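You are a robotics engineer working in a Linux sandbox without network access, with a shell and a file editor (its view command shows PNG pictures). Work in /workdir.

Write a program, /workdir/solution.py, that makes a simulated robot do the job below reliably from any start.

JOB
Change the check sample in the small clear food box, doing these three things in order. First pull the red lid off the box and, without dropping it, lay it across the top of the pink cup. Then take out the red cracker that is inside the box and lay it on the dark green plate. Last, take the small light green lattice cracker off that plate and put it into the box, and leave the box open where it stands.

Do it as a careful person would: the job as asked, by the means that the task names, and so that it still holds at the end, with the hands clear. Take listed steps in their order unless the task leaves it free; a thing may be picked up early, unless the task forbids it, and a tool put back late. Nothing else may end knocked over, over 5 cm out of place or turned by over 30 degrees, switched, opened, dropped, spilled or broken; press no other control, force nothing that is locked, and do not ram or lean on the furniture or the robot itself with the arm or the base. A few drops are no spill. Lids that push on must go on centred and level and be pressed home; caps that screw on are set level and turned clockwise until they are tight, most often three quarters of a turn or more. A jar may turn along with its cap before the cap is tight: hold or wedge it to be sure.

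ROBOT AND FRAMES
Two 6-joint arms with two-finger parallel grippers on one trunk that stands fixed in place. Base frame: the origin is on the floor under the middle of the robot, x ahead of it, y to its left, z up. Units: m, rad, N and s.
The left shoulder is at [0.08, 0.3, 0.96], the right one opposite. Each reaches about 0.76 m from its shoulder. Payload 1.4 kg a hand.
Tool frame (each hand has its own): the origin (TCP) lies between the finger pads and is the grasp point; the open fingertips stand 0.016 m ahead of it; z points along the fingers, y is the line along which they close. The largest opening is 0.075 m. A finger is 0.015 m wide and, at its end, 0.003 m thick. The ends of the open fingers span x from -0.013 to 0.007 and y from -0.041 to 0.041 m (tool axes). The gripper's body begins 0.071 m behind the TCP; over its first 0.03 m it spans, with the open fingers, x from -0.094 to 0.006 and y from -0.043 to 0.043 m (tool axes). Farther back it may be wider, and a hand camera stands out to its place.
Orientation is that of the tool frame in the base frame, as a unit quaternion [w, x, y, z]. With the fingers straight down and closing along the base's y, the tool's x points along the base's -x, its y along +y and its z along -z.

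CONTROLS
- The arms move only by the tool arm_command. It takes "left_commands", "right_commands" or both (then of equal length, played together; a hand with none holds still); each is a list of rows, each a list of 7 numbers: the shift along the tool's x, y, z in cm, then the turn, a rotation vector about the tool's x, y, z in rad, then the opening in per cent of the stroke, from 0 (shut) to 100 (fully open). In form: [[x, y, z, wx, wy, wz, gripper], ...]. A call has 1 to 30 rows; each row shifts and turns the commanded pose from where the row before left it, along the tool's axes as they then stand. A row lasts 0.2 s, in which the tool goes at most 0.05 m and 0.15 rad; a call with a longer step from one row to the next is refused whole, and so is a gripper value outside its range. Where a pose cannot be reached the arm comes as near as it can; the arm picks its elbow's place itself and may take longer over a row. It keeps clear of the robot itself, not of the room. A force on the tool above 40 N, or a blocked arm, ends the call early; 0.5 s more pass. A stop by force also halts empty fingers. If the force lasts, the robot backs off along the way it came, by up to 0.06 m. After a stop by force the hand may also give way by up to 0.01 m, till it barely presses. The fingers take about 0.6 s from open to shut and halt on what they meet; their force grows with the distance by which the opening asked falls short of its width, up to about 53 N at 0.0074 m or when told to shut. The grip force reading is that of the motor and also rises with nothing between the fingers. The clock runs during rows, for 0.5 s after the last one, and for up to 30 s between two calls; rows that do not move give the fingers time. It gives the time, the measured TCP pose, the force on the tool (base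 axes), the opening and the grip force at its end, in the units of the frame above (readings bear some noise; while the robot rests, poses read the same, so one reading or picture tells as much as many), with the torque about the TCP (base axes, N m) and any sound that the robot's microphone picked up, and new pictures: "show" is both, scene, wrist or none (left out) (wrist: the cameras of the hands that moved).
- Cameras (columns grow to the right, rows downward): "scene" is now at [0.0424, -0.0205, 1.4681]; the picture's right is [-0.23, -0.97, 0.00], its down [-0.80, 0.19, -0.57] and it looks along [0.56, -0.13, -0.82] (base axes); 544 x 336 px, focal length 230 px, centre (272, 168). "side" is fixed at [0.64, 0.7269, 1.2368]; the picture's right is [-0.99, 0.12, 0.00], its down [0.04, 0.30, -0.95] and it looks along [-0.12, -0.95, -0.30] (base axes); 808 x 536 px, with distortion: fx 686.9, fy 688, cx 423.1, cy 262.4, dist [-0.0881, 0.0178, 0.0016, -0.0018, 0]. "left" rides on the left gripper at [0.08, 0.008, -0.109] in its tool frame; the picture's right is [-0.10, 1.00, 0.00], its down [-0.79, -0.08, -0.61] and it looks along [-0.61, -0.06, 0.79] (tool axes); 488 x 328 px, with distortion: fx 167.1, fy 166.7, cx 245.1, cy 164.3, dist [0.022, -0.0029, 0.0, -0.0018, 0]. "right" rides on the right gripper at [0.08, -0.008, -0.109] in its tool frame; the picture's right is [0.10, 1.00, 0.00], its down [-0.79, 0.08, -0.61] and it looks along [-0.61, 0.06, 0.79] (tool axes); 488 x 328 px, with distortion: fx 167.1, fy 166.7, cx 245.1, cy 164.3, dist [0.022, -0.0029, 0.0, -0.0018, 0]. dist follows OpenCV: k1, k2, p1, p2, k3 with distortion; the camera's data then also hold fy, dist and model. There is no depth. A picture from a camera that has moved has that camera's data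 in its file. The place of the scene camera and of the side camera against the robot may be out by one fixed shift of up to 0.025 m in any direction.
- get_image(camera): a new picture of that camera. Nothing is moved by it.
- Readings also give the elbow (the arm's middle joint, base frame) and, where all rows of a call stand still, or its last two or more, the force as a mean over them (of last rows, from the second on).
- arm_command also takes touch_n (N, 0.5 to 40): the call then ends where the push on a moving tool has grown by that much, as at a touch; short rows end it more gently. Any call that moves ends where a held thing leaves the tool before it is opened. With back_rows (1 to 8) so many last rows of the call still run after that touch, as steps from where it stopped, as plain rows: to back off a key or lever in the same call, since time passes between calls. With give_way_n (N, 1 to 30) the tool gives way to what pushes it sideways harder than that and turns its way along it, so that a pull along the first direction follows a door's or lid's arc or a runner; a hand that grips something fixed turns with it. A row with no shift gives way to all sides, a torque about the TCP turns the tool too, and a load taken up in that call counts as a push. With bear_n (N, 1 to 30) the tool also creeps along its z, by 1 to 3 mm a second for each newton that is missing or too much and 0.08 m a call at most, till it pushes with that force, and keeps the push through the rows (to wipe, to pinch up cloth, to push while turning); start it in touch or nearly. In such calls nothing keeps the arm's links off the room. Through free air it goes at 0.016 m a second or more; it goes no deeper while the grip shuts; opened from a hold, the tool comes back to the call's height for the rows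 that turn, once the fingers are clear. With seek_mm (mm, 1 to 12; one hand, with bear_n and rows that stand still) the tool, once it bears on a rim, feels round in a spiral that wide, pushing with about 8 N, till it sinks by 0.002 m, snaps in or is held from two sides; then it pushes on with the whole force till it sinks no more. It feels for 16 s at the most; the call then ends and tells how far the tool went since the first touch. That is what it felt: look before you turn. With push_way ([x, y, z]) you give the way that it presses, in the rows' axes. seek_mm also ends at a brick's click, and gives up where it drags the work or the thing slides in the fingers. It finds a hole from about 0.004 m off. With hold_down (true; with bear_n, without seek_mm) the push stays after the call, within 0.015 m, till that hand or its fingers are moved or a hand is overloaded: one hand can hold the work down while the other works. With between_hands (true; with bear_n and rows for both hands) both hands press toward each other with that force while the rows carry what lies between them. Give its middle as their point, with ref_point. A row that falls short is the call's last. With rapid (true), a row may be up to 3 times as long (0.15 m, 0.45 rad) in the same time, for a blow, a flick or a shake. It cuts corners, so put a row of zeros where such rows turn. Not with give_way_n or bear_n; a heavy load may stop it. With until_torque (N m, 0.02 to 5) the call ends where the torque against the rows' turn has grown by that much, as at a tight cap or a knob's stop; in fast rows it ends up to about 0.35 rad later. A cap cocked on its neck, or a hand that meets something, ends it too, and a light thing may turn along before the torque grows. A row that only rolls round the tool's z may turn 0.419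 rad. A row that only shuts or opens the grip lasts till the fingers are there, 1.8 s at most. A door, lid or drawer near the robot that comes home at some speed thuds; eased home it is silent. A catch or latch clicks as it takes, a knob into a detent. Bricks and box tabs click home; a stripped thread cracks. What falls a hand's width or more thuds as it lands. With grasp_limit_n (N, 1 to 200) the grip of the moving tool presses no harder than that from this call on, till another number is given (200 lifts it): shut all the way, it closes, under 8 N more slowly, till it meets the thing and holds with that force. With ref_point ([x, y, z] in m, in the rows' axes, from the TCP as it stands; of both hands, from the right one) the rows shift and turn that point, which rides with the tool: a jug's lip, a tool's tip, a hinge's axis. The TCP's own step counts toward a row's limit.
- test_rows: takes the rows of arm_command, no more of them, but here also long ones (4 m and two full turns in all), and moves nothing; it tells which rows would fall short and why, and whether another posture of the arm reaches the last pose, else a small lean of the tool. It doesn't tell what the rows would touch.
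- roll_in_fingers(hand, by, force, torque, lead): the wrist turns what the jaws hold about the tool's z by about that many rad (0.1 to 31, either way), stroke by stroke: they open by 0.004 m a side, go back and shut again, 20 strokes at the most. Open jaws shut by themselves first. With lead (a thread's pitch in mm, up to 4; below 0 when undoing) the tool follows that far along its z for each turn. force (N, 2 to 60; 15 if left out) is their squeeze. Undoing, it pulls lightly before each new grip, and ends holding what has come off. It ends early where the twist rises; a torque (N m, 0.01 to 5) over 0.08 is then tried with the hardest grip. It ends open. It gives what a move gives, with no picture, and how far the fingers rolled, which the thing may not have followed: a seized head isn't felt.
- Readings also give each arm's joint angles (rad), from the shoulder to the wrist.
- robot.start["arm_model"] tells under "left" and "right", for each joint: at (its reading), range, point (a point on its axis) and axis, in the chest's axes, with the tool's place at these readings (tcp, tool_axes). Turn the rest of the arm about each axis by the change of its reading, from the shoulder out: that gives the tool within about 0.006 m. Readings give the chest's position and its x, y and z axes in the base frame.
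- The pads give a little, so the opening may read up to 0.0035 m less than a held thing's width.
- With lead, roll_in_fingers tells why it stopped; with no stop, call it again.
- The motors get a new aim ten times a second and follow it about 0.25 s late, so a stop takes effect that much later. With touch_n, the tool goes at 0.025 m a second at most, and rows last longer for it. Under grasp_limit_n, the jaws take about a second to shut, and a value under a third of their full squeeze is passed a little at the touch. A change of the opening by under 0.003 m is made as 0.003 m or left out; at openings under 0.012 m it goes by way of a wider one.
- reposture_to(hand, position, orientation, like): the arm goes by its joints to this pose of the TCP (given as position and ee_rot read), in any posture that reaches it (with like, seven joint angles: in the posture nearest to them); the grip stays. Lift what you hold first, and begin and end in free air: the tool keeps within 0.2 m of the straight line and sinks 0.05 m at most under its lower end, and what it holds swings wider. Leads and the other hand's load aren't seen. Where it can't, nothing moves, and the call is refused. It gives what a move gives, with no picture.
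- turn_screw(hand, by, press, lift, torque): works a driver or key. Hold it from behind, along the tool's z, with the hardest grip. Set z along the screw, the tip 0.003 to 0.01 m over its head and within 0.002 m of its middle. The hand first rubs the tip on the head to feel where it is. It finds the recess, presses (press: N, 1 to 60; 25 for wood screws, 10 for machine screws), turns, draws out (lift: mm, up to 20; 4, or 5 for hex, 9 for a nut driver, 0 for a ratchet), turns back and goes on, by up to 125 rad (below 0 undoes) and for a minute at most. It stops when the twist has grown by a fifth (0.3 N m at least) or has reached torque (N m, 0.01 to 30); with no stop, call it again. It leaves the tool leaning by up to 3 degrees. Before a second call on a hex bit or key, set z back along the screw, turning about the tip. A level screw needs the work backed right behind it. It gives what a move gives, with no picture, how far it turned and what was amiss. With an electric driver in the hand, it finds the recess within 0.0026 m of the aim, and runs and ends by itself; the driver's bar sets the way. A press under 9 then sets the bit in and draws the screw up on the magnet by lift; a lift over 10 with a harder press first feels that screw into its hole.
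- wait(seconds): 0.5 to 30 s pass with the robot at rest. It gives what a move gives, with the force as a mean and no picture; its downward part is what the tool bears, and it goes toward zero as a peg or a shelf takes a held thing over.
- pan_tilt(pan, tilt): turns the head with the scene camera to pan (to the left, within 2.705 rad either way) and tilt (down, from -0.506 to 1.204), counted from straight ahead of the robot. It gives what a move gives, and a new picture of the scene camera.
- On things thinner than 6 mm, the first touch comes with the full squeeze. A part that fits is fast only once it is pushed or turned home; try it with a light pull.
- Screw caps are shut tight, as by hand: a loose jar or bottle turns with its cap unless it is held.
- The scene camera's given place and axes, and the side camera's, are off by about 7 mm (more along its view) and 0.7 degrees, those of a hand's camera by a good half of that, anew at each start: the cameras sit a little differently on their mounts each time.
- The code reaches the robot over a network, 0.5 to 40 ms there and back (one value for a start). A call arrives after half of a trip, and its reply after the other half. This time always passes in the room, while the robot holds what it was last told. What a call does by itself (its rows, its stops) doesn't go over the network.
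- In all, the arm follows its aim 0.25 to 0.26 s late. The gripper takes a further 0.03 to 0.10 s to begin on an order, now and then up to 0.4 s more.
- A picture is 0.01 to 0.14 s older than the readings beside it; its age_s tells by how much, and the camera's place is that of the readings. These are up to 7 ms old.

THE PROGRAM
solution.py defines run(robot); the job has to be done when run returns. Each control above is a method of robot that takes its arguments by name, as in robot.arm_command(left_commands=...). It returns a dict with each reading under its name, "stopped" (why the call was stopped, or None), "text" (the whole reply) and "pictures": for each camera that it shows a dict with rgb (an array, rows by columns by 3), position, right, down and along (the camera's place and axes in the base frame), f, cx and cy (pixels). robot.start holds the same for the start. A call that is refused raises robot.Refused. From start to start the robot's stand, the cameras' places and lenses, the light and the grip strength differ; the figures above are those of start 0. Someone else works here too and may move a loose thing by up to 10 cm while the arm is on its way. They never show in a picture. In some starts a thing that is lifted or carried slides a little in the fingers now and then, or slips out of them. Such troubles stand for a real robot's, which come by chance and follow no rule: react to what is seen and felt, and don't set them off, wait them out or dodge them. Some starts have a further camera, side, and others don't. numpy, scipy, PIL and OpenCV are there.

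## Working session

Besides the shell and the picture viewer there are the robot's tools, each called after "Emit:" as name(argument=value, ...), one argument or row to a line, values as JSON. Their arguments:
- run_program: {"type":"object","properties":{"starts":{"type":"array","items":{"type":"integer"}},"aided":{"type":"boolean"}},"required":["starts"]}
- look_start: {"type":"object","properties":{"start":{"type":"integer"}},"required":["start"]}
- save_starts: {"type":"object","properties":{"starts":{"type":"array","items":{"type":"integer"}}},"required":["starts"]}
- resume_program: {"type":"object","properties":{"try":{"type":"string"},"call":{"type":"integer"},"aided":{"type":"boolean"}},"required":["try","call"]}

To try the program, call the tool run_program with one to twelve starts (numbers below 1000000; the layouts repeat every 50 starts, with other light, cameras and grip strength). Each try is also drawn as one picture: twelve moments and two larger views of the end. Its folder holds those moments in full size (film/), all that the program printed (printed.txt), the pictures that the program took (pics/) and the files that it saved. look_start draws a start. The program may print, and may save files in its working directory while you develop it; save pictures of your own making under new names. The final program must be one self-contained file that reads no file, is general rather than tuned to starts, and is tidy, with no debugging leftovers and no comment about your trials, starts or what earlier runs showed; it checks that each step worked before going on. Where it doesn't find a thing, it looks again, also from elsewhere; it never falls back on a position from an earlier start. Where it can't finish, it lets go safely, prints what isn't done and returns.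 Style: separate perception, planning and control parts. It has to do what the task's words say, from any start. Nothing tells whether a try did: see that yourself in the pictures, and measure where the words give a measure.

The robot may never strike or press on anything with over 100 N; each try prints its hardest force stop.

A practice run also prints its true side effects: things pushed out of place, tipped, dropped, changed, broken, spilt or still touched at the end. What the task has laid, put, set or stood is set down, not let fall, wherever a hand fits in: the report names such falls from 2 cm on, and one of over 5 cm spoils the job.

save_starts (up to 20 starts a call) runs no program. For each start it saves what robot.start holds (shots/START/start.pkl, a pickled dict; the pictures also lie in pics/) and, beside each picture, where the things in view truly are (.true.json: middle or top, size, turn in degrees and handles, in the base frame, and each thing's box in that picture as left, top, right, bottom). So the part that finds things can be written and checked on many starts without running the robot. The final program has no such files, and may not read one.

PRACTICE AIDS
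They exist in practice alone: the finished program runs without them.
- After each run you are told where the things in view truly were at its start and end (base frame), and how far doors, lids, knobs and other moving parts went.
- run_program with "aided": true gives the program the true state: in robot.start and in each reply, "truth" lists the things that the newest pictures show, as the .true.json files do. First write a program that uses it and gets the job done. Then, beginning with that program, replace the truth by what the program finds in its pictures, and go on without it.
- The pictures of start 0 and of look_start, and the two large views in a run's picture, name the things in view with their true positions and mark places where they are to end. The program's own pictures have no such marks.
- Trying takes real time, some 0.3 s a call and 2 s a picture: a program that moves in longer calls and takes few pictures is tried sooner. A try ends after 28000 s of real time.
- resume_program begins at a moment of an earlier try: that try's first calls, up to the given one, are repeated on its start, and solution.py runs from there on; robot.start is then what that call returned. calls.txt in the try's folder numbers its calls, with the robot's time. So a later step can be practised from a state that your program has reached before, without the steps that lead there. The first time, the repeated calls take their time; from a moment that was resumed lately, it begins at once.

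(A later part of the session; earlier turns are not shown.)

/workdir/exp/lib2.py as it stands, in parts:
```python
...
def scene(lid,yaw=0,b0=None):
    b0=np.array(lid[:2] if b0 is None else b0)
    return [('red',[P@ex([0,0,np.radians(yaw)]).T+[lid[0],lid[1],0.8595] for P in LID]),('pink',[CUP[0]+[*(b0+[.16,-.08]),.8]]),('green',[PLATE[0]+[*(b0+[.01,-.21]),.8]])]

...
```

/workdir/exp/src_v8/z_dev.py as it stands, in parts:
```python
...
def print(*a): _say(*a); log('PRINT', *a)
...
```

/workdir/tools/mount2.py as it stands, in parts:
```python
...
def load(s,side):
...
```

View /workdir/view/s537.png

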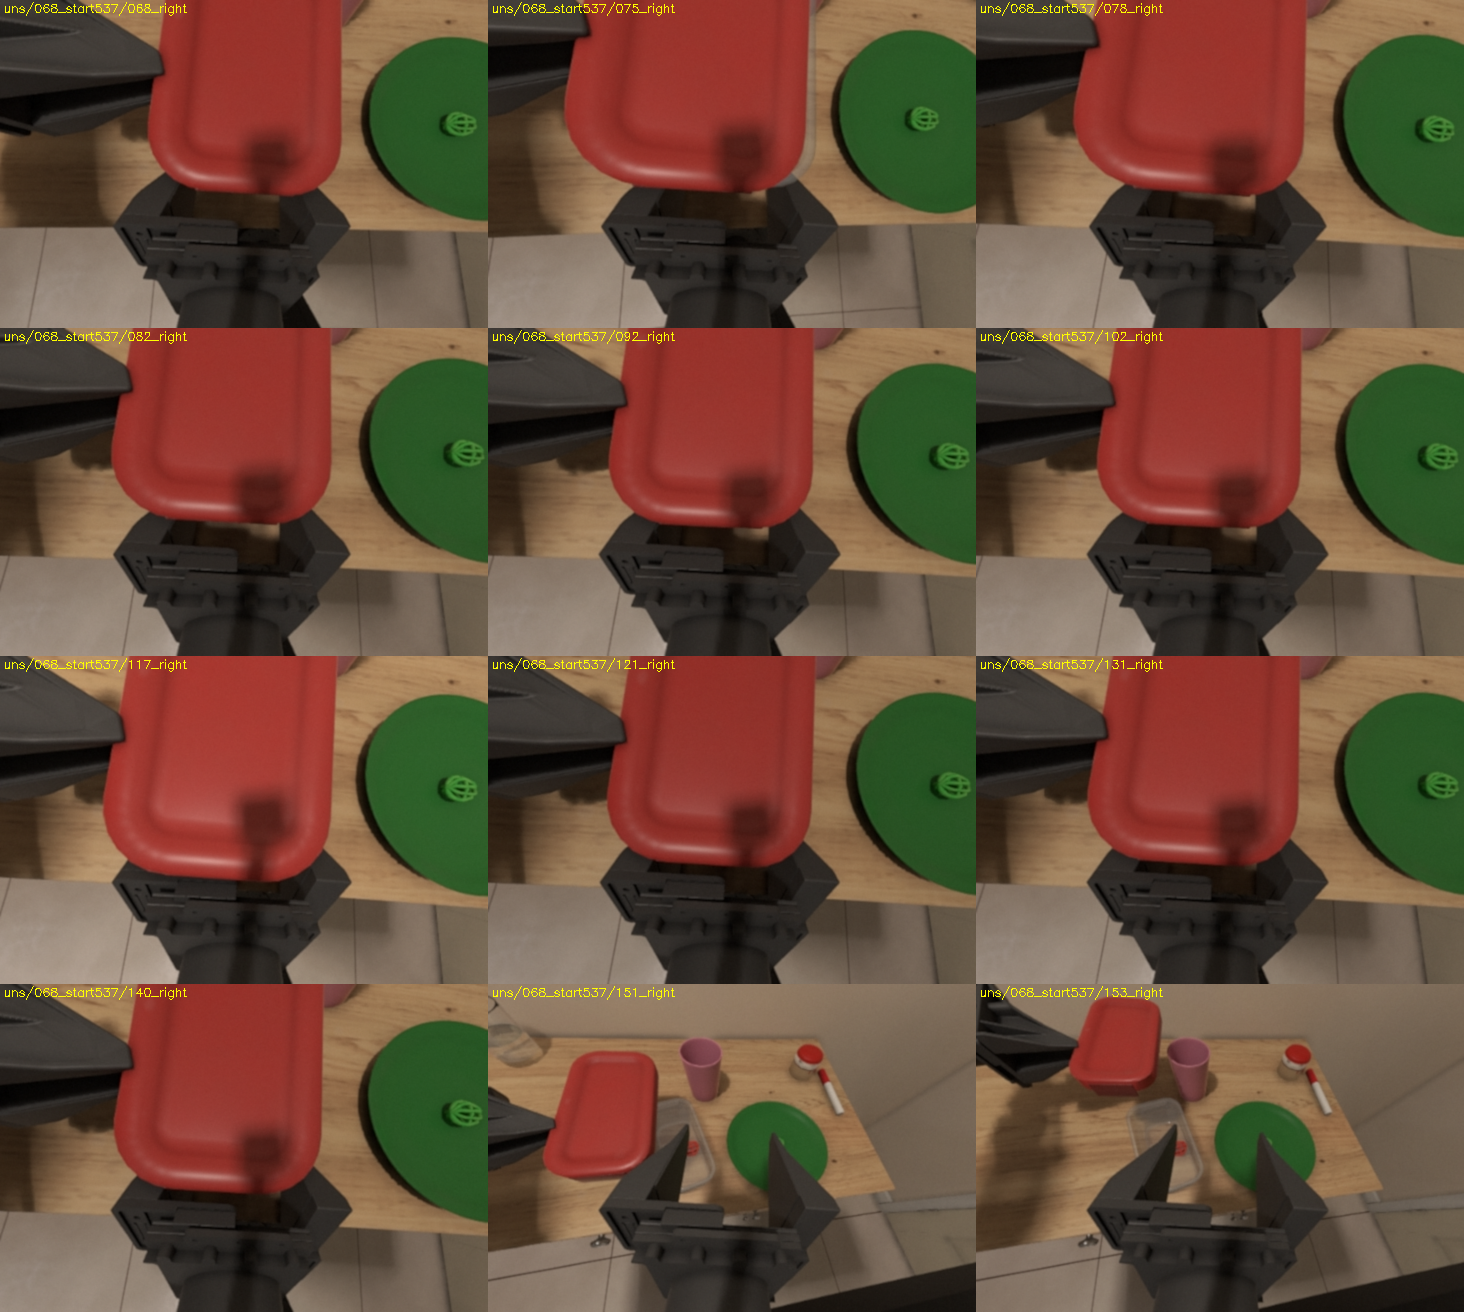

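```bash
cd /workdir && python3 - <<'E'
import json,glob,collections
L=collections.defaultdict(list)
for s in range(50):
    fs=glob.glob(f'shots/{s}/**/*scene.true.json',recursive=True)
    if not fs: continue
    d=json.load(open(fs[0]))
    d=d if isinstance(d,list) else d.get('things',d)
    for t in d:
        if 'box' in t.get('name',''):
            L[tuple(round(v,2) for v in t['middle'][:2])].append(s)
for k,v in L.items(): print(k,v)
E
```

```text
Traceback (most recent call last):
  File "<stdin>", line 10, in <module>
KeyError: 'middle'
```

```bash
cd /workdir && f=$(find shots/3 -name '*scene.true.json' | head -1); head -c 400 $f; echo; python3 - <<'E'
import json,glob,collections
L=collections.defaultdict(list)
for s in range(50):
    fs=glob.glob(f'shots/{s}/**/*scene.true.json',recursive=True)
    if not fs: continue
    d=json.load(open(fs[0]))
    d=d if isinstance(d,list) else d.get('things',d)
    for t in d:
        if 'food box' in str(t.get('name','')):
            p=[v for k,v in t.items() if isinstance(v,list) and len(v)==3][0]
            L[tuple(round(v,2) for v in p[:2])].append(s)
for k,v in L.items(): print(k,v)
E
```

```text
{"time_s": 0.0, "things": [{"name": "food box", "centre": [0.4, 0.08, 0.83], "size": [0.162, 0.09, 0.061], "yaw": 0.0, "tilt": 0, "foot_top_z": [0.8, 0.861]}, {"name": "cracker", "centre": [0.4, 0.08, 0.812], "size": [0.031, 0.031, 0.016], "yaw": -90.0, "tilt": 0, "foot_top_z": [0.804, 0.82]}, {"name": "side plate", "centre": [0.41, -0.13, 0.81], "size": [0.2, 0.197, 0.02], "yaw": -90.0, "tilt": 0
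(0.5, 0.03) [0, 6, 12, 18, 24]
(0.45, 0.13) [1, 7, 13, 19, 25, 30, 35]
(0.5, 0.08) [2, 8, 14, 20, 26, 31, 36, 40]
(0.4, 0.08) [3, 9, 15, 21, 27, 32, 37, 41]
(0.45, 0.03) [4, 10, 16, 22, 28, 33, 38, 42, 44, 46]
(0.45, 0.08) [5, 11, 17, 23, 29, 34, 39, 43, 45, 47, 48, 49]
```

Emit:
run_program(
  starts=[603,609,615,621,627,632,637,641,600,606,625,630],
  aided=false,
)

```text
start 603: the program ran to its end; ended at 224 s after 182 calls; force stops 0; side effects: none; picture: runs/069_start603/film.png
truly, at the start (base frame, m): food box middle [0.4, 0.08, 0.83], turned 0.0 degrees; cracker middle [0.4, 0.08, 0.812], turned -90.0 degrees; side plate middle [0.41, -0.13, 0.81], turned -90.0 degrees; cracker middle [0.41, -0.13, 0.814], turned -90.0 degrees; marker pen middle [0.53, -0.301, 0.808], turned -90.0 degrees; marker cap middle [0.582, -0.301, 0.809], turned -90.0 degrees; lid middle [0.4, 0.08, 0.859], turned 0.0 degrees; dial middle [0.61, -0.25, 0.848], turned to 0.0 degrees (shut 0.0, open 355.0); kitchen timer middle [0.61, -0.25, 0.817], turned -90.0 degrees; top left chest drawer middle [0.454, 0.244, 0.644], slid to 0.0 (shut 0.0, open 0.343); top right chest drawer middle [0.454, -0.144, 0.644], slid to 0.0 (shut 0.0, open 0.343); tumbler middle [0.68, 0.38, 0.846], turned -90.0 degrees; plastic cup middle [0.56, 0.0, 0.85], turned -90.0 degrees; dish cloth middle [0.482, 0.688, 0.801], its own corners [[0.378, 0.797, 0.801], [0.372, 0.59, 0.801], [0.581, 0.583, 0.801], [0.586, 0.79, 0.802]], 100% lying open
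truly, at the end (base frame, m): food box middle [0.402, 0.071, 0.83], turned -5.0 degrees; cracker middle [0.388, -0.093, 0.814], turned -107.0 degrees; side plate middle [0.41, -0.13, 0.81], turned -90.0 degrees; cracker middle [0.407, 0.074, 0.812], turned -79.0 degrees; marker pen middle [0.53, -0.301, 0.808], turned -90.0 degrees; marker cap middle [0.582, -0.301, 0.809], turned -90.0 degrees; dial middle [0.61, -0.25, 0.848], turned to 0.0 degrees (shut 0.0, open 355.0); kitchen timer middle [0.61, -0.25, 0.817], turned -90.0 degrees; tumbler middle [0.68, 0.38, 0.846], turned -90.0 degrees; lid middle [0.559, 0.0, 0.898], turned -14.0 degrees; top left chest drawer middle [0.454, 0.244, 0.644], slid to 0.0 (shut 0.0, open 0.343); plastic cup middle [0.56, 0.0, 0.85], turned -90.0 degrees; top right chest drawer middle [0.454, -0.144, 0.644], slid to 0.0 (shut 0.0, open 0.343)
truly, parts that move: dial turns from 0 (shut) to 355 (open) degrees: 0 at the start, 0 to 0 on the way, 0 at the end; top left chest drawer slides from 0 (shut) to 343 (open) mm: 0 at the start, 0 to 0 on the way, 0 at the end; top right chest drawer slides from 0 (shut) to 343 (open) mm: 0 at the start, 0 to 0 on the way, 0 at the end; middle left chest drawer slides from 0 (shut) to 343 (open) mm: 0 at the start, 0 to 0 on the way, 0 at the end; middle right chest drawer slides from 0 (shut) to 343 (open) mm: 0 at the start, 0 to 0 on the way, 0 at the end
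The lid lies on the cup, the red cracker on the plate, the green one in the open box.

start 609: the program ran to its end; ended at 223 s after 179 calls; force stops 0; side effects: none; picture: runs/069_start609/film.png
truly, at the start (base frame, m): food box middle [0.4, 0.08, 0.83], turned 0.0 degrees; cracker middle [0.4, 0.08, 0.812], turned -90.0 degrees; side plate middle [0.41, -0.13, 0.81], turned -90.0 degrees; cracker middle [0.41, -0.13, 0.814], turned -90.0 degrees; marker pen middle [0.53, -0.301, 0.808], turned -90.0 degrees; marker cap middle [0.582, -0.301, 0.809], turned -90.0 degrees; lid middle [0.4, 0.08, 0.859], turned 0.0 degrees; dial middle [0.61, -0.25, 0.848], turned to 0.0 degrees (shut 0.0, open 355.0); kitchen timer middle [0.61, -0.25, 0.817], turned -90.0 degrees; top left chest drawer middle [0.454, 0.244, 0.644], slid to 0.0 (shut 0.0, open 0.343); top right chest drawer middle [0.454, -0.144, 0.644], slid to 0.0 (shut 0.0, open 0.343); tumbler middle [0.68, 0.38, 0.846], turned -90.0 degrees; plastic cup middle [0.56, 0.0, 0.85], turned -90.0 degrees; dish cloth middle [0.482, 0.688, 0.801], its own corners [[0.378, 0.797, 0.801], [0.372, 0.59, 0.801], [0.581, 0.583, 0.801], [0.586, 0.79, 0.802]], 100% lying open
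truly, at the end (base frame, m): food box middle [0.398, 0.074, 0.83], turned -4.0 degrees; cracker middle [0.385, -0.093, 0.814], turned -101.0 degrees; side plate middle [0.41, -0.13, 0.81], turned -90.0 degrees; cracker middle [0.399, 0.078, 0.812], turned -78.0 degrees; marker pen middle [0.53, -0.301, 0.808], turned -90.0 degrees; marker cap middle [0.582, -0.301, 0.809], turned -90.0 degrees; dial middle [0.61, -0.25, 0.848], turned to 0.0 degrees (shut 0.0, open 355.0); kitchen timer middle [0.61, -0.25, 0.817], turned -90.0 degrees; tumbler middle [0.68, 0.38, 0.846], turned -90.0 degrees; lid middle [0.56, 0.0, 0.898], turned -14.0 degrees; top left chest drawer middle [0.454, 0.244, 0.644], slid to 0.0 (shut 0.0, open 0.343); plastic cup middle [0.56, 0.0, 0.85], turned -90.0 degrees; top right chest drawer middle [0.454, -0.144, 0.644], slid to 0.0 (shut 0.0, open 0.343)
truly, parts that move: dial turns from 0 (shut) to 355 (open) degrees: 0 at the start, 0 to 0 on the way, 0 at the end; top left chest drawer slides from 0 (shut) to 343 (open) mm: 0 at the start, 0 to 0 on the way, 0 at the end; top right chest drawer slides from 0 (shut) to 343 (open) mm: 0 at the start, 0 to 0 on the way, 0 at the end; middle left chest drawer slides from 0 (shut) to 343 (open) mm: 0 at the start, 0 to 0 on the way, 0 at the end; middle right chest drawer slides from 0 (shut) to 343 (open) mm: 0 at the start, 0 to 0 on the way, 0 at the end
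The lid lies on the cup, the red cracker on the plate, the green one in the open box.

start 615: the program ran to its end; ended at 209 s after 166 calls; force stops 0; side effects: none; picture: runs/069_start615/film.png
truly, at the start (base frame, m): food box middle [0.4, 0.08, 0.83], turned 0.0 degrees; cracker middle [0.4, 0.08, 0.812], turned -90.0 degrees; side plate middle [0.41, -0.13, 0.81], turned -90.0 degrees; cracker middle [0.41, -0.13, 0.814], turned -90.0 degrees; marker pen middle [0.53, -0.301, 0.808], turned -90.0 degrees; marker cap middle [0.582, -0.301, 0.809], turned -90.0 degrees; lid middle [0.4, 0.08, 0.859], turned 0.0 degrees; dial middle [0.61, -0.25, 0.848], turned to 0.0 degrees (shut 0.0, open 355.0); kitchen timer middle [0.61, -0.25, 0.817], turned -90.0 degrees; top left chest drawer middle [0.454, 0.244, 0.644], slid to 0.0 (shut 0.0, open 0.343); top right chest drawer middle [0.454, -0.144, 0.644], slid to 0.0 (shut 0.0, open 0.343); tumbler middle [0.68, 0.38, 0.846], turned -90.0 degrees; plastic cup middle [0.56, 0.0, 0.85], turned -90.0 degrees; dish cloth middle [0.482, 0.688, 0.801], its own corners [[0.378, 0.797, 0.801], [0.372, 0.59, 0.801], [0.581, 0.583, 0.801], [0.586, 0.79, 0.802]], 100% lying open
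truly, at the end (base frame, m): food box middle [0.407, 0.084, 0.83], turned -1.0 degrees; cracker middle [0.385, -0.091, 0.814], turned -110.0 degrees; side plate middle [0.41, -0.13, 0.81], turned -90.0 degrees; cracker middle [0.409, 0.084, 0.812], turned -72.0 degrees; marker pen middle [0.53, -0.301, 0.808], turned -90.0 degrees; marker cap middle [0.582, -0.301, 0.809], turned -90.0 degrees; dial middle [0.61, -0.25, 0.848], turned to 0.0 degrees (shut 0.0, open 355.0); kitchen timer middle [0.61, -0.25, 0.817], turned -90.0 degrees; tumbler middle [0.68, 0.38, 0.846], turned -90.0 degrees; lid middle [0.562, -0.001, 0.898], turned -4.0 degrees; top left chest drawer middle [0.454, 0.244, 0.644], slid to 0.0 (shut 0.0, open 0.343); plastic cup middle [0.56, 0.0, 0.85], turned -90.0 degrees; top right chest drawer middle [0.454, -0.144, 0.644], slid to 0.0 (shut 0.0, open 0.343); dish cloth middle [0.482, 0.688, 0.801], its own corners [[0.378, 0.797, 0.801], [0.372, 0.59, 0.801], [0.581, 0.583, 0.801], [0.586, 0.79, 0.802]], 100% lying open
truly, parts that move: dial turns from 0 (shut) to 355 (open) degrees: 0 at the start, 0 to 0 on the way, 0 at the end; top left chest drawer slides from 0 (shut) to 343 (open) mm: 0 at the start, 0 to 0 on the way, 0 at the end; top right chest drawer slides from 0 (shut) to 343 (open) mm: 0 at the start, 0 to 0 on the way, 0 at the end; middle left chest drawer slides from 0 (shut) to 343 (open) mm: 0 at the start, 0 to 0 on the way, 0 at the end; middle right chest drawer slides from 0 (shut) to 343 (open) mm: 0 at the start, 0 to 0 on the way, 0 at the end
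The lid lies on the cup, the red cracker on the plate, the green one in the open box.

start 621: the program ran to its end; ended at 241 s after 194 calls; force stops 0; side effects: none; picture: runs/069_start621/film.png
truly, at the start (base frame, m): food box middle [0.4, 0.08, 0.83], turned 0.0 degrees; cracker middle [0.4, 0.08, 0.812], turned -90.0 degrees; side plate middle [0.41, -0.13, 0.81], turned -90.0 degrees; cracker middle [0.41, -0.13, 0.814], turned -90.0 degrees; marker pen middle [0.53, -0.301, 0.808], turned -90.0 degrees; marker cap middle [0.582, -0.301, 0.809], turned -90.0 degrees; lid middle [0.4, 0.08, 0.859], turned 0.0 degrees; dial middle [0.61, -0.25, 0.848], turned to 0.0 degrees (shut 0.0, open 355.0); kitchen timer middle [0.61, -0.25, 0.817], turned -90.0 degrees; top left chest drawer middle [0.454, 0.244, 0.644], slid to 0.0 (shut 0.0, open 0.343); top right chest drawer middle [0.454, -0.144, 0.644], slid to 0.0 (shut 0.0, open 0.343); tumbler middle [0.68, 0.38, 0.846], turned -90.0 degrees; plastic cup middle [0.56, 0.0, 0.85], turned -90.0 degrees; dish cloth middle [0.482, 0.688, 0.801], its own corners [[0.378, 0.797, 0.801], [0.372, 0.59, 0.801], [0.581, 0.583, 0.801], [0.586, 0.79, 0.802]], 100% lying open
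truly, at the end (base frame, m): food box middle [0.408, 0.065, 0.83], turned -7.0 degrees; cracker middle [0.386, -0.09, 0.814], turned -97.0 degrees; side plate middle [0.41, -0.13, 0.81], turned -90.0 degrees; cracker middle [0.41, 0.067, 0.812], turned -82.0 degrees; marker pen middle [0.53, -0.301, 0.808], turned -90.0 degrees; marker cap middle [0.582, -0.301, 0.809], turned -90.0 degrees; dial middle [0.61, -0.25, 0.848], turned to 0.0 degrees (shut 0.0, open 355.0); kitchen timer middle [0.61, -0.25, 0.817], turned -90.0 degrees; tumbler middle [0.68, 0.38, 0.846], turned -90.0 degrees; lid middle [0.559, -0.001, 0.898], turned -13.0 degrees; top left chest drawer middle [0.454, 0.244, 0.644], slid to 0.0 (shut 0.0, open 0.343); plastic cup middle [0.56, 0.0, 0.85], turned -90.0 degrees; top right chest drawer middle [0.454, -0.144, 0.644], slid to 0.0 (shut 0.0, open 0.343); dish cloth middle [0.482, 0.688, 0.801], its own corners [[0.378, 0.797, 0.801], [0.372, 0.59, 0.801], [0.581, 0.583, 0.801], [0.586, 0.79, 0.802]], 100% lying open
truly, parts that move: dial turns from 0 (shut) to 355 (open) degrees: 0 at the start, 0 to 0 on the way, 0 at the end; top left chest drawer slides from 0 (shut) to 343 (open) mm: 0 at the start, 0 to 0 on the way, 0 at the end; top right chest drawer slides from 0 (shut) to 343 (open) mm: 0 at the start, 0 to 0 on the way, 0 at the end; middle left chest drawer slides from 0 (shut) to 343 (open) mm: 0 at the start, 0 to 0 on the way, 0 at the end; middle right chest drawer slides from 0 (shut) to 343 (open) mm: 0 at the start, 0 to 0 on the way, 0 at the end
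The lid lies on the cup, the red cracker on the plate, the green one in the open box.

start 627: the program ran to its end; ended at 218 s after 182 calls; force stops 0; side effects: none; picture: runs/069_start627/film.png
truly, at the start (base frame, m): food box middle [0.4, 0.08, 0.83], turned 0.0 degrees; cracker middle [0.4, 0.08, 0.812], turned -90.0 degrees; side plate middle [0.41, -0.13, 0.81], turned -90.0 degrees; cracker middle [0.41, -0.13, 0.814], turned -90.0 degrees; marker pen middle [0.53, -0.301, 0.808], turned -90.0 degrees; marker cap middle [0.582, -0.301, 0.809], turned -90.0 degrees; dial middle [0.61, -0.25, 0.848], turned to 0.0 degrees (shut 0.0, open 355.0); lid middle [0.4, 0.08, 0.859], turned 0.0 degrees; kitchen timer middle [0.61, -0.25, 0.817], turned -90.0 degrees; top left chest drawer middle [0.454, 0.244, 0.644], slid to 0.0 (shut 0.0, open 0.343); top right chest drawer middle [0.454, -0.144, 0.644], slid to 0.0 (shut 0.0, open 0.343); tumbler middle [0.68, 0.38, 0.846], turned -90.0 degrees; plastic cup middle [0.56, 0.0, 0.85], turned -90.0 degrees; dish cloth middle [0.482, 0.688, 0.801], its own corners [[0.378, 0.797, 0.801], [0.372, 0.59, 0.801], [0.581, 0.583, 0.801], [0.586, 0.79, 0.802]], 100% lying open
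truly, at the end (base frame, m): food box middle [0.405, 0.084, 0.83], turned -5.0 degrees; cracker middle [0.37, -0.111, 0.814], turned -104.0 degrees; side plate middle [0.41, -0.13, 0.81], turned -90.0 degrees; cracker middle [0.406, 0.082, 0.812], turned -77.0 degrees; marker pen middle [0.53, -0.301, 0.808], turned -90.0 degrees; marker cap middle [0.582, -0.301, 0.809], turned -90.0 degrees; dial middle [0.61, -0.25, 0.848], turned to 0.0 degrees (shut 0.0, open 355.0); kitchen timer middle [0.61, -0.25, 0.817], turned -90.0 degrees; tumbler middle [0.68, 0.38, 0.846], turned -90.0 degrees; lid middle [0.559, -0.002, 0.898], turned -15.0 degrees; top left chest drawer middle [0.454, 0.244, 0.644], slid to 0.0 (shut 0.0, open 0.343); plastic cup middle [0.56, 0.0, 0.85], turned -90.0 degrees; top right chest drawer middle [0.454, -0.144, 0.644], slid to 0.0 (shut 0.0, open 0.343); dish cloth middle [0.482, 0.688, 0.801], its own corners [[0.378, 0.797, 0.801], [0.372, 0.59, 0.801], [0.581, 0.583, 0.801], [0.586, 0.79, 0.802]], 100% lying open
truly, parts that move: dial turns from 0 (shut) to 355 (open) degrees: 0 at the start, 0 to 0 on the way, 0 at the end; top left chest drawer slides from 0 (shut) to 343 (open) mm: 0 at the start, 0 to 0 on the way, 0 at the end; top right chest drawer slides from 0 (shut) to 343 (open) mm: 0 at the start, 0 to 0 on the way, 0 at the end; middle left chest drawer slides from 0 (shut) to 343 (open) mm: 0 at the start, 0 to 0 on the way, 0 at the end; middle right chest drawer slides from 0 (shut) to 343 (open) mm: 0 at the start, 0 to 0 on the way, 0 at the end
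The lid lies on the cup, the red cracker on the plate, the green one in the open box.

start 632: the program ran to its end; ended at 204 s after 168 calls; force stops 0; side effects: none; picture: runs/069_start632/film.png
truly, at the start (base frame, m): food box middle [0.4, 0.08, 0.83], turned 0.0 degrees; cracker middle [0.4, 0.08, 0.812], turned -90.0 degrees; side plate middle [0.41, -0.13, 0.81], turned -90.0 degrees; cracker middle [0.41, -0.13, 0.814], turned -90.0 degrees; marker pen middle [0.53, -0.301, 0.808], turned -90.0 degrees; marker cap middle [0.582, -0.301, 0.809], turned -90.0 degrees; dial middle [0.61, -0.25, 0.848], turned to 0.0 degrees (shut 0.0, open 355.0); lid middle [0.4, 0.08, 0.859], turned 0.0 degrees; kitchen timer middle [0.61, -0.25, 0.817], turned -90.0 degrees; top left chest drawer middle [0.454, 0.244, 0.644], slid to 0.0 (shut 0.0, open 0.343); top right chest drawer middle [0.454, -0.144, 0.644], slid to 0.0 (shut 0.0, open 0.343); tumbler middle [0.68, 0.38, 0.846], turned -90.0 degrees; plastic cup middle [0.56, 0.0, 0.85], turned -90.0 degrees; dish cloth middle [0.482, 0.688, 0.801], its own corners [[0.378, 0.797, 0.801], [0.372, 0.59, 0.801], [0.581, 0.583, 0.801], [0.586, 0.79, 0.802]], 100% lying open
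truly, at the end (base frame, m): food box middle [0.406, 0.081, 0.83], turned -2.0 degrees; cracker middle [0.372, -0.109, 0.814], turned -104.0 degrees; side plate middle [0.41, -0.13, 0.81], turned -90.0 degrees; cracker middle [0.408, 0.081, 0.812], turned -75.0 degrees; marker pen middle [0.53, -0.301, 0.808], turned -90.0 degrees; marker cap middle [0.582, -0.301, 0.809], turned -90.0 degrees; dial middle [0.61, -0.25, 0.848], turned to 0.0 degrees (shut 0.0, open 355.0); kitchen timer middle [0.61, -0.25, 0.817], turned -90.0 degrees; tumbler middle [0.68, 0.38, 0.846], turned -90.0 degrees; lid middle [0.56, -0.001, 0.898], turned -10.0 degrees; top left chest drawer middle [0.454, 0.244, 0.644], slid to 0.0 (shut 0.0, open 0.343); plastic cup middle [0.56, 0.0, 0.85], turned -90.0 degrees; top right chest drawer middle [0.454, -0.144, 0.644], slid to 0.0 (shut 0.0, open 0.343); dish cloth middle [0.482, 0.688, 0.801], its own corners [[0.378, 0.797, 0.801], [0.372, 0.59, 0.801], [0.581, 0.583, 0.801], [0.586, 0.79, 0.802]], 100% lying open
truly, parts that move: dial turns from 0 (shut) to 355 (open) degrees: 0 at the start, 0 to 0 on the way, 0 at the end; top left chest drawer slides from 0 (shut) to 343 (open) mm: 0 at the start, 0 to 0 on the way, 0 at the end; top right chest drawer slides from 0 (shut) to 343 (open) mm: 0 at the start, 0 to 0 on the way, 0 at the end; middle left chest drawer slides from 0 (shut) to 343 (open) mm: 0 at the start, 0 to 0 on the way, 0 at the end; middle right chest drawer slides from 0 (shut) to 343 (open) mm: 0 at the start, 0 to 0 on the way, 0 at the end
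The lid lies on the cup, the red cracker on the plate, the green one in the open box.

start 637: the program ran to its end; ended at 227 s after 188 calls; force stops 0; side effects: none; picture: runs/069_start637/film.png
truly, at the start (base frame, m): food box middle [0.4, 0.08, 0.83], turned 0.0 degrees; cracker middle [0.4, 0.08, 0.812], turned -90.0 degrees; side plate middle [0.41, -0.13, 0.81], turned -90.0 degrees; cracker middle [0.41, -0.13, 0.814], turned -90.0 degrees; marker pen middle [0.53, -0.301, 0.808], turned -90.0 degrees; marker cap middle [0.582, -0.301, 0.809], turned -90.0 degrees; dial middle [0.61, -0.25, 0.848], turned to 0.0 degrees (shut 0.0, open 355.0); lid middle [0.4, 0.08, 0.859], turned 0.0 degrees; kitchen timer middle [0.61, -0.25, 0.817], turned -90.0 degrees; top left chest drawer middle [0.454, 0.244, 0.644], slid to 0.0 (shut 0.0, open 0.343); top right chest drawer middle [0.454, -0.144, 0.644], slid to 0.0 (shut 0.0, open 0.343); tumbler middle [0.68, 0.38, 0.846], turned -90.0 degrees; plastic cup middle [0.56, 0.0, 0.85], turned -90.0 degrees; dish cloth middle [0.482, 0.688, 0.801], its own corners [[0.378, 0.797, 0.801], [0.372, 0.59, 0.801], [0.581, 0.583, 0.801], [0.586, 0.79, 0.802]], 100% lying open
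truly, at the end (base frame, m): food box middle [0.41, 0.073, 0.83], turned -4.0 degrees; cracker middle [0.388, -0.091, 0.814], turned -107.0 degrees; side plate middle [0.41, -0.13, 0.81], turned -90.0 degrees; cracker middle [0.41, 0.076, 0.812], turned -78.0 degrees; marker pen middle [0.53, -0.301, 0.808], turned -90.0 degrees; marker cap middle [0.582, -0.301, 0.809], turned -90.0 degrees; dial middle [0.61, -0.25, 0.848], turned to 0.0 degrees (shut 0.0, open 355.0); kitchen timer middle [0.61, -0.25, 0.817], turned -90.0 degrees; tumbler middle [0.68, 0.38, 0.846], turned -90.0 degrees; lid middle [0.561, -0.001, 0.898], turned -9.0 degrees; top left chest drawer middle [0.454, 0.244, 0.644], slid to 0.0 (shut 0.0, open 0.343); plastic cup middle [0.56, 0.0, 0.85], turned -90.0 degrees; top right chest drawer middle [0.454, -0.144, 0.644], slid to 0.0 (shut 0.0, open 0.343); dish cloth middle [0.482, 0.688, 0.801], its own corners [[0.378, 0.797, 0.801], [0.372, 0.59, 0.801], [0.581, 0.583, 0.801], [0.586, 0.79, 0.802]], 100% lying open
truly, parts that move: dial turns from 0 (shut) to 355 (open) degrees: 0 at the start, 0 to 0 on the way, 0 at the end; top left chest drawer slides from 0 (shut) to 343 (open) mm: 0 at the start, 0 to 0 on the way, 0 at the end; top right chest drawer slides from 0 (shut) to 343 (open) mm: 0 at the start, 0 to 0 on the way, 0 at the end; middle left chest drawer slides from 0 (shut) to 343 (open) mm: 0 at the start, 0 to 0 on the way, 0 at the end; middle right chest drawer slides from 0 (shut) to 343 (open) mm: 0 at the start, 0 to 0 on the way, 0 at the end
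The lid lies on the cup, the red cracker on the plate, the green one in the open box.

start 641: the program ran to its end; ended at 182 s after 146 calls; force stops 0; side effects: none; picture: runs/069_start641/film.png
truly, at the start (base frame, m): food box middle [0.4, 0.08, 0.83], turned 0.0 degrees; cracker middle [0.4, 0.08, 0.812], turned -90.0 degrees; side plate middle [0.41, -0.13, 0.81], turned -90.0 degrees; cracker middle [0.41, -0.13, 0.814], turned -90.0 degrees; marker pen middle [0.53, -0.301, 0.808], turned -90.0 degrees; marker cap middle [0.582, -0.301, 0.809], turned -90.0 degrees; dial middle [0.61, -0.25, 0.848], turned to 0.0 degrees (shut 0.0, open 355.0); lid middle [0.4, 0.08, 0.859], turned 0.0 degrees; kitchen timer middle [0.61, -0.25, 0.817], turned -90.0 degrees; top left chest drawer middle [0.454, 0.244, 0.644], slid to 0.0 (shut 0.0, open 0.343); top right chest drawer middle [0.454, -0.144, 0.644], slid to 0.0 (shut 0.0, open 0.343); tumbler middle [0.68, 0.38, 0.846], turned -90.0 degrees; plastic cup middle [0.56, 0.0, 0.85], turned -90.0 degrees; dish cloth middle [0.482, 0.688, 0.801], its own corners [[0.378, 0.797, 0.801], [0.372, 0.59, 0.801], [0.581, 0.583, 0.801], [0.586, 0.79, 0.802]], 100% lying open
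truly, at the end (base frame, m): food box middle [0.398, 0.074, 0.83], turned -4.0 degrees; cracker middle [0.388, -0.093, 0.814], turned -103.0 degrees; side plate middle [0.41, -0.13, 0.81], turned -90.0 degrees; cracker middle [0.403, 0.075, 0.812], turned -76.0 degrees; marker pen middle [0.53, -0.301, 0.808], turned -90.0 degrees; marker cap middle [0.582, -0.301, 0.809], turned -90.0 degrees; dial middle [0.61, -0.25, 0.848], turned to 0.0 degrees (shut 0.0, open 355.0); kitchen timer middle [0.61, -0.25, 0.817], turned -90.0 degrees; lid middle [0.562, -0.001, 0.898], turned -4.0 degrees; tumbler middle [0.68, 0.38, 0.846], turned -90.0 degrees; top left chest drawer middle [0.454, 0.244, 0.644], slid to 0.0 (shut 0.0, open 0.343); plastic cup middle [0.56, 0.0, 0.85], turned -90.0 degrees; top right chest drawer middle [0.454, -0.144, 0.644], slid to 0.0 (shut 0.0, open 0.343); dish cloth middle [0.482, 0.688, 0.801], its own corners [[0.378, 0.797, 0.801], [0.372, 0.59, 0.801], [0.581, 0.583, 0.801], [0.586, 0.79, 0.802]], 100% lying open
truly, parts that move: dial turns from 0 (shut) to 355 (open) degrees: 0 at the start, 0 to 0 on the way, 0 at the end; top left chest drawer slides from 0 (shut) to 343 (open) mm: 0 at the start, 0 to 0 on the way, 0 at the end; top right chest drawer slides from 0 (shut) to 343 (open) mm: 0 at the start, 0 to 0 on the way, 0 at the end; middle left chest drawer slides from 0 (shut) to 343 (open) mm: 0 at the start, 0 to 0 on the way, 0 at the end; middle right chest drawer slides from 0 (shut) to 343 (open) mm: 0 at the start, 0 to 0 on the way, 0 at the end
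The lid lies on the cup, the red cracker on the plate, the green one in the open box.

start 600: the program ran to its end; ended at 234 s after 189 calls; force stops 0; side effects: none; picture: runs/069_start600/film.png
truly, at the start (base frame, m): food box middle [0.5, 0.03, 0.83], turned 0.0 degrees; cracker middle [0.5, 0.03, 0.812], turned -90.0 degrees; side plate middle [0.51, -0.18, 0.81], turned -90.0 degrees; cracker middle [0.51, -0.18, 0.814], turned -90.0 degrees; marker pen middle [0.63, -0.351, 0.808], turned -90.0 degrees; lid middle [0.5, 0.03, 0.859], turned 0.0 degrees; marker cap middle [0.682, -0.351, 0.809], turned -90.0 degrees; top right chest drawer middle [0.554, -0.194, 0.644], slid to 0.0 (shut 0.0, open 0.343); top left chest drawer middle [0.554, 0.194, 0.644], slid to 0.0 (shut 0.0, open 0.343); dial middle [0.71, -0.3, 0.848], turned to 0.0 degrees (shut 0.0, open 355.0); kitchen timer middle [0.71, -0.3, 0.817], turned -90.0 degrees; plastic cup middle [0.66, -0.05, 0.85], turned -90.0 degrees; tumbler middle [0.78, 0.33, 0.846], turned -90.0 degrees; dish cloth middle [0.582, 0.638, 0.801], its own corners [[0.478, 0.747, 0.801], [0.472, 0.54, 0.801], [0.681, 0.533, 0.801], [0.686, 0.74, 0.802]], 100% lying open
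truly, at the end (base frame, m): food box middle [0.499, 0.027, 0.83], turned -15.0 degrees; cracker middle [0.471, -0.161, 0.814], turned -110.0 degrees; side plate middle [0.51, -0.18, 0.81], turned -90.0 degrees; cracker middle [0.505, 0.031, 0.812], turned -89.0 degrees; marker pen middle [0.63, -0.351, 0.808], turned -90.0 degrees; marker cap middle [0.682, -0.351, 0.809], turned -90.0 degrees; dial middle [0.71, -0.3, 0.848], turned to 0.0 degrees (shut 0.0, open 355.0); kitchen timer middle [0.71, -0.3, 0.817], turned -90.0 degrees; lid middle [0.66, -0.051, 0.898], turned -6.0 degrees; plastic cup middle [0.66, -0.05, 0.85], turned -90.0 degrees; top left chest drawer middle [0.554, 0.194, 0.644], slid to 0.0 (shut 0.0, open 0.343); top right chest drawer middle [0.554, -0.194, 0.644], slid to 0.0 (shut 0.0, open 0.343); dish cloth middle [0.582, 0.638, 0.801], its own corners [[0.478, 0.747, 0.801], [0.472, 0.54, 0.801], [0.681, 0.533, 0.801], [0.686, 0.74, 0.802]], 100% lying open
truly, parts that move: top right chest drawer slides from 0 (shut) to 343 (open) mm: 0 at the start, 0 to 0 on the way, 0 at the end; top left chest drawer slides from 0 (shut) to 343 (open) mm: 0 at the start, 0 to 0 on the way, 0 at the end; dial turns from 0 (shut) to 355 (open) degrees: 0 at the start, 0 to 0 on the way, 0 at the end; middle left chest drawer slides from 0 (shut) to 343 (open) mm: 0 at the start, 0 to 0 on the way, 0 at the end; middle right chest drawer slides from 0 (shut) to 343 (open) mm: 0 at the start, 0 to 0 on the way, 0 at the end
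The lid lies on the cup, the red cracker on the plate, the green one in the open box.

start 606: the program ran to its end; ended at 216 s after 175 calls; force stops 0; side effects: none; picture: runs/069_start606/film.png
truly, at the start (base frame, m): food box middle [0.5, 0.03, 0.83], turned 0.0 degrees; cracker middle [0.5, 0.03, 0.812], turned -90.0 degrees; side plate middle [0.51, -0.18, 0.81], turned -90.0 degrees; cracker middle [0.51, -0.18, 0.814], turned -90.0 degrees; marker pen middle [0.63, -0.351, 0.808], turned -90.0 degrees; lid middle [0.5, 0.03, 0.859], turned 0.0 degrees; marker cap middle [0.682, -0.351, 0.809], turned -90.0 degrees; top right chest drawer middle [0.554, -0.194, 0.644], slid to 0.0 (shut 0.0, open 0.343); top left chest drawer middle [0.554, 0.194, 0.644], slid to 0.0 (shut 0.0, open 0.343); dial middle [0.71, -0.3, 0.848], turned to 0.0 degrees (shut 0.0, open 355.0); kitchen timer middle [0.71, -0.3, 0.817], turned -90.0 degrees; plastic cup middle [0.66, -0.05, 0.85], turned -90.0 degrees; tumbler middle [0.78, 0.33, 0.846], turned -90.0 degrees; dish cloth middle [0.582, 0.638, 0.801], its own corners [[0.478, 0.747, 0.801], [0.472, 0.54, 0.801], [0.681, 0.533, 0.801], [0.686, 0.74, 0.802]], 100% lying open
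truly, at the end (base frame, m): food box middle [0.498, 0.029, 0.83], turned -14.0 degrees; cracker middle [0.471, -0.161, 0.814], turned -105.0 degrees; side plate middle [0.51, -0.18, 0.81], turned -90.0 degrees; cracker middle [0.504, 0.029, 0.812], turned -87.0 degrees; marker pen middle [0.63, -0.351, 0.808], turned -90.0 degrees; marker cap middle [0.682, -0.351, 0.809], turned -90.0 degrees; dial middle [0.71, -0.3, 0.848], turned to 0.0 degrees (shut 0.0, open 355.0); kitchen timer middle [0.71, -0.3, 0.817], turned -90.0 degrees; lid middle [0.659, -0.05, 0.898], turned -9.0 degrees; plastic cup middle [0.66, -0.05, 0.85], turned -90.0 degrees; top right chest drawer middle [0.554, -0.194, 0.644], slid to 0.0 (shut 0.0, open 0.343); dish cloth middle [0.582, 0.638, 0.801], its own corners [[0.478, 0.747, 0.801], [0.472, 0.54, 0.801], [0.681, 0.533, 0.801], [0.686, 0.74, 0.802]], 100% lying open; top left chest drawer middle [0.554, 0.194, 0.644], slid to 0.0 (shut 0.0, open 0.343)
truly, parts that move: top right chest drawer slides from 0 (shut) to 343 (open) mm: 0 at the start, 0 to 0 on the way, 0 at the end; top left chest drawer slides from 0 (shut) to 343 (open) mm: 0 at the start, 0 to 0 on the way, 0 at the end; dial turns from 0 (shut) to 355 (open) degrees: 0 at the start, 0 to 0 on the way, 0 at the end; middle left chest drawer slides from 0 (shut) to 343 (open) mm: 0 at the start, 0 to 0 on the way, 0 at the end; middle right chest drawer slides from 0 (shut) to 343 (open) mm: 0 at the start, 0 to 0 on the way, 0 at the end
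The lid lies on the cup, the red cracker on the plate, the green one in the open box.

start 625: the program ran to its end; ended at 199 s after 160 calls; force stops 0; side effects: none; picture: runs/069_start625/film.png
truly, at the start (base frame, m): food box middle [0.45, 0.13, 0.83], turned 0.0 degrees; cracker middle [0.45, 0.13, 0.812], turned -90.0 degrees; side plate middle [0.46, -0.08, 0.81], turned -90.0 degrees; cracker middle [0.46, -0.08, 0.814], turned -90.0 degrees; lid middle [0.45, 0.13, 0.859], turned 0.0 degrees; marker pen middle [0.58, -0.251, 0.808], turned -90.0 degrees; marker cap middle [0.632, -0.251, 0.809], turned -90.0 degrees; top left chest drawer middle [0.504, 0.294, 0.644], slid to 0.0 (shut 0.0, open 0.343); dial middle [0.66, -0.2, 0.848], turned to 0.0 degrees (shut 0.0, open 355.0); kitchen timer middle [0.66, -0.2, 0.817], turned -90.0 degrees; plastic cup middle [0.61, 0.05, 0.85], turned -90.0 degrees; top right chest drawer middle [0.504, -0.094, 0.644], slid to 0.0 (shut 0.0, open 0.343); tumbler middle [0.73, 0.43, 0.846], turned -90.0 degrees
truly, at the end (base frame, m): food box middle [0.446, 0.123, 0.83], turned -6.0 degrees; cracker middle [0.439, -0.045, 0.814], turned -74.0 degrees; side plate middle [0.46, -0.08, 0.81], turned -90.0 degrees; cracker middle [0.447, 0.125, 0.812], turned -111.0 degrees; marker pen middle [0.58, -0.251, 0.808], turned -90.0 degrees; marker cap middle [0.632, -0.251, 0.809], turned -90.0 degrees; dial middle [0.66, -0.2, 0.848], turned to 0.0 degrees (shut 0.0, open 355.0); kitchen timer middle [0.66, -0.2, 0.817], turned -90.0 degrees; lid middle [0.614, 0.049, 0.898], turned -4.0 degrees; top left chest drawer middle [0.504, 0.294, 0.644], slid to 0.0 (shut 0.0, open 0.343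); plastic cup middle [0.61, 0.05, 0.85], turned -90.0 degrees; tumbler middle [0.73, 0.43, 0.846], turned -90.0 degrees
truly, parts that move: top left chest drawer slides from 0 (shut) to 343 (open) mm: 0 at the start, 0 to 0 on the way, 0 at the end; dial turns from 0 (shut) to 355 (open) degrees: 0 at the start, 0 to 0 on the way, 0 at the end; top right chest drawer slides from 0 (shut) to 343 (open) mm: 0 at the start, 0 to 0 on the way, 0 at the end; middle left chest drawer slides from 0 (shut) to 343 (open) mm: 0 at the start, 0 to 0 on the way, 0 at the end; middle right chest drawer slides from 0 (shut) to 343 (open) mm: 0 at the start, 0 to 0 on the way, 0 at the end
The lid lies on the cup, the red cracker on the plate, the green one in the open box.

start 630: the program ran to its end; ended at 212 s after 173 calls; force stops 0; side effects: none; picture: runs/069_start630/film.png
truly, at the start (base frame, m): food box middle [0.45, 0.13, 0.83], turned 0.0 degrees; cracker middle [0.45, 0.13, 0.812], turned -90.0 degrees; side plate middle [0.46, -0.08, 0.81], turned -90.0 degrees; cracker middle [0.46, -0.08, 0.814], turned -90.0 degrees; lid middle [0.45, 0.13, 0.859], turned 0.0 degrees; marker pen middle [0.58, -0.251, 0.808], turned -90.0 degrees; marker cap middle [0.632, -0.251, 0.809], turned -90.0 degrees; top left chest drawer middle [0.504, 0.294, 0.644], slid to 0.0 (shut 0.0, open 0.343); dial middle [0.66, -0.2, 0.848], turned to 0.0 degrees (shut 0.0, open 355.0); kitchen timer middle [0.66, -0.2, 0.817], turned -90.0 degrees; plastic cup middle [0.61, 0.05, 0.85], turned -90.0 degrees; top right chest drawer middle [0.504, -0.094, 0.644], slid to 0.0 (shut 0.0, open 0.343); tumbler middle [0.73, 0.43, 0.846], turned -90.0 degrees
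truly, at the end (base frame, m): food box middle [0.452, 0.125, 0.83], turned -8.0 degrees; cracker middle [0.424, -0.059, 0.814], turned -75.0 degrees; side plate middle [0.46, -0.08, 0.81], turned -90.0 degrees; cracker middle [0.447, 0.128, 0.812], turned -113.0 degrees; marker pen middle [0.58, -0.251, 0.808], turned -90.0 degrees; marker cap middle [0.632, -0.251, 0.809], turned -90.0 degrees; dial middle [0.66, -0.2, 0.848], turned to 0.0 degrees (shut 0.0, open 355.0); kitchen timer middle [0.66, -0.2, 0.817], turned -90.0 degrees; lid middle [0.611, 0.05, 0.898], turned -4.0 degrees; top left chest drawer middle [0.504, 0.294, 0.644], slid to 0.0 (shut 0.0, open 0.343); plastic cup middle [0.61, 0.05, 0.85], turned -90.0 degrees; tumbler middle [0.73, 0.43, 0.846], turned -90.0 degrees
truly, parts that move: top left chest drawer slides from 0 (shut) to 343 (open) mm: 0 at the start, 0 to 0 on the way, 0 at the end; dial turns from 0 (shut) to 355 (open) degrees: 0 at the start, 0 to 0 on the way, 0 at the end; top right chest drawer slides from 0 (shut) to 343 (open) mm: 0 at the start, 0 to 0 on the way, 0 at the end; middle left chest drawer slides from 0 (shut) to 343 (open) mm: 0 at the start, 0 to 0 on the way, 0 at the end; middle right chest drawer slides from 0 (shut) to 343 (open) mm: 0 at the start, 0 to 0 on the way, 0 at the end
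The lid lies on the cup, the red cracker on the plate, the green one in the open box.
```

```bash
cd /workdir && md5sum solution.py runs/069_start630/solution.py && grep -L "The lid lies on the cup" runs/06[89]_start*/printed.txt; grep -c "Trying again" runs/06[89]_start*/printed.txt | grep -v ':0'; python3 - <<'E'
import glob,cv2,numpy as np
cells=[]
for d in sorted(glob.glob('runs/06[89]_start*')):
    f=sorted(glob.glob(d+'/film/*.png'))[-1]
    im=cv2.imread(f).astype(int)
    g=((im[...,1]>1.4*im[...,2])&(im[...,1]>1.4*im[...,0])&(im[...,1]>35)).astype(np.uint8)
    n,l,st,c=cv2.connectedComponentsWithStats(g)
    k=1+st[1:,4].argmax(); x,y=c[k].astype(int); w=st[k,2]
    r=int(w*1.25)
    p=cv2.copyMakeBorder(im.astype(np.uint8),200,200,200,200,cv2.BORDER_CONSTANT)
    cx,cy=x+200-int(.5*w),y+200-int(.25*w)
    c=cv2.resize(p[cy-int(.8*r):cy+int(.8*r),cx-r:cx+r],(260,208),interpolation=cv2.INTER_CUBIC)
    cv2.putText(c,d[-3:],(4,16),0,0.55,(0,255,255),1)
    cells.append(c)
cv2.imwrite('view/ends.png',np.vstack([np.hstack(cells[i:i+6]) for i in range(0,24,6)]))
E
```

```text
0eb265e3eaa0fb58e14514be07ff39aa  solution.py
0eb265e3eaa0fb58e14514be07ff39aa  runs/069_start630/solution.py
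```

View /workdir/view/ends.png

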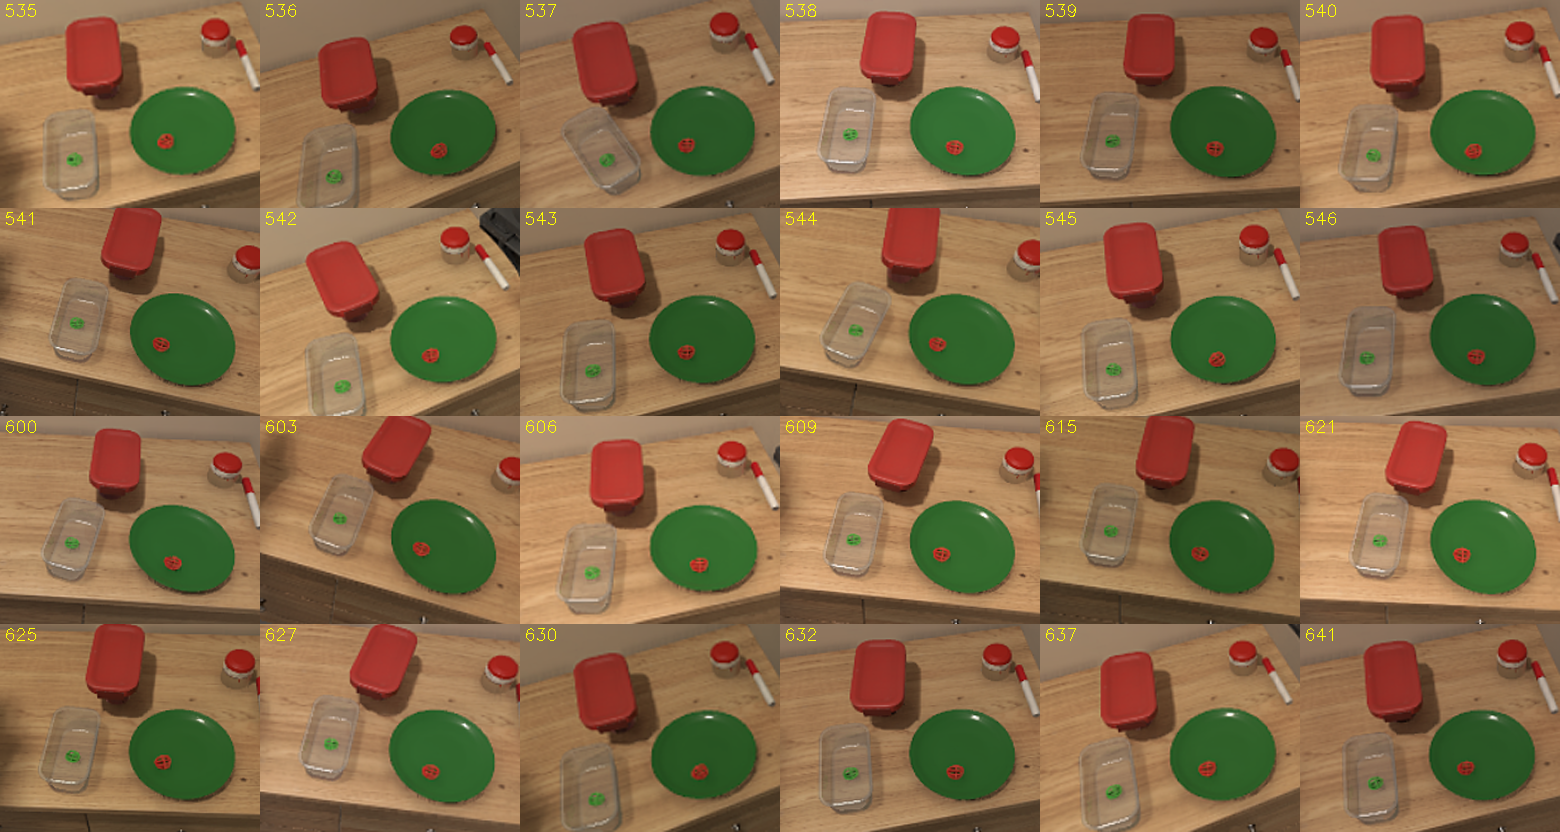

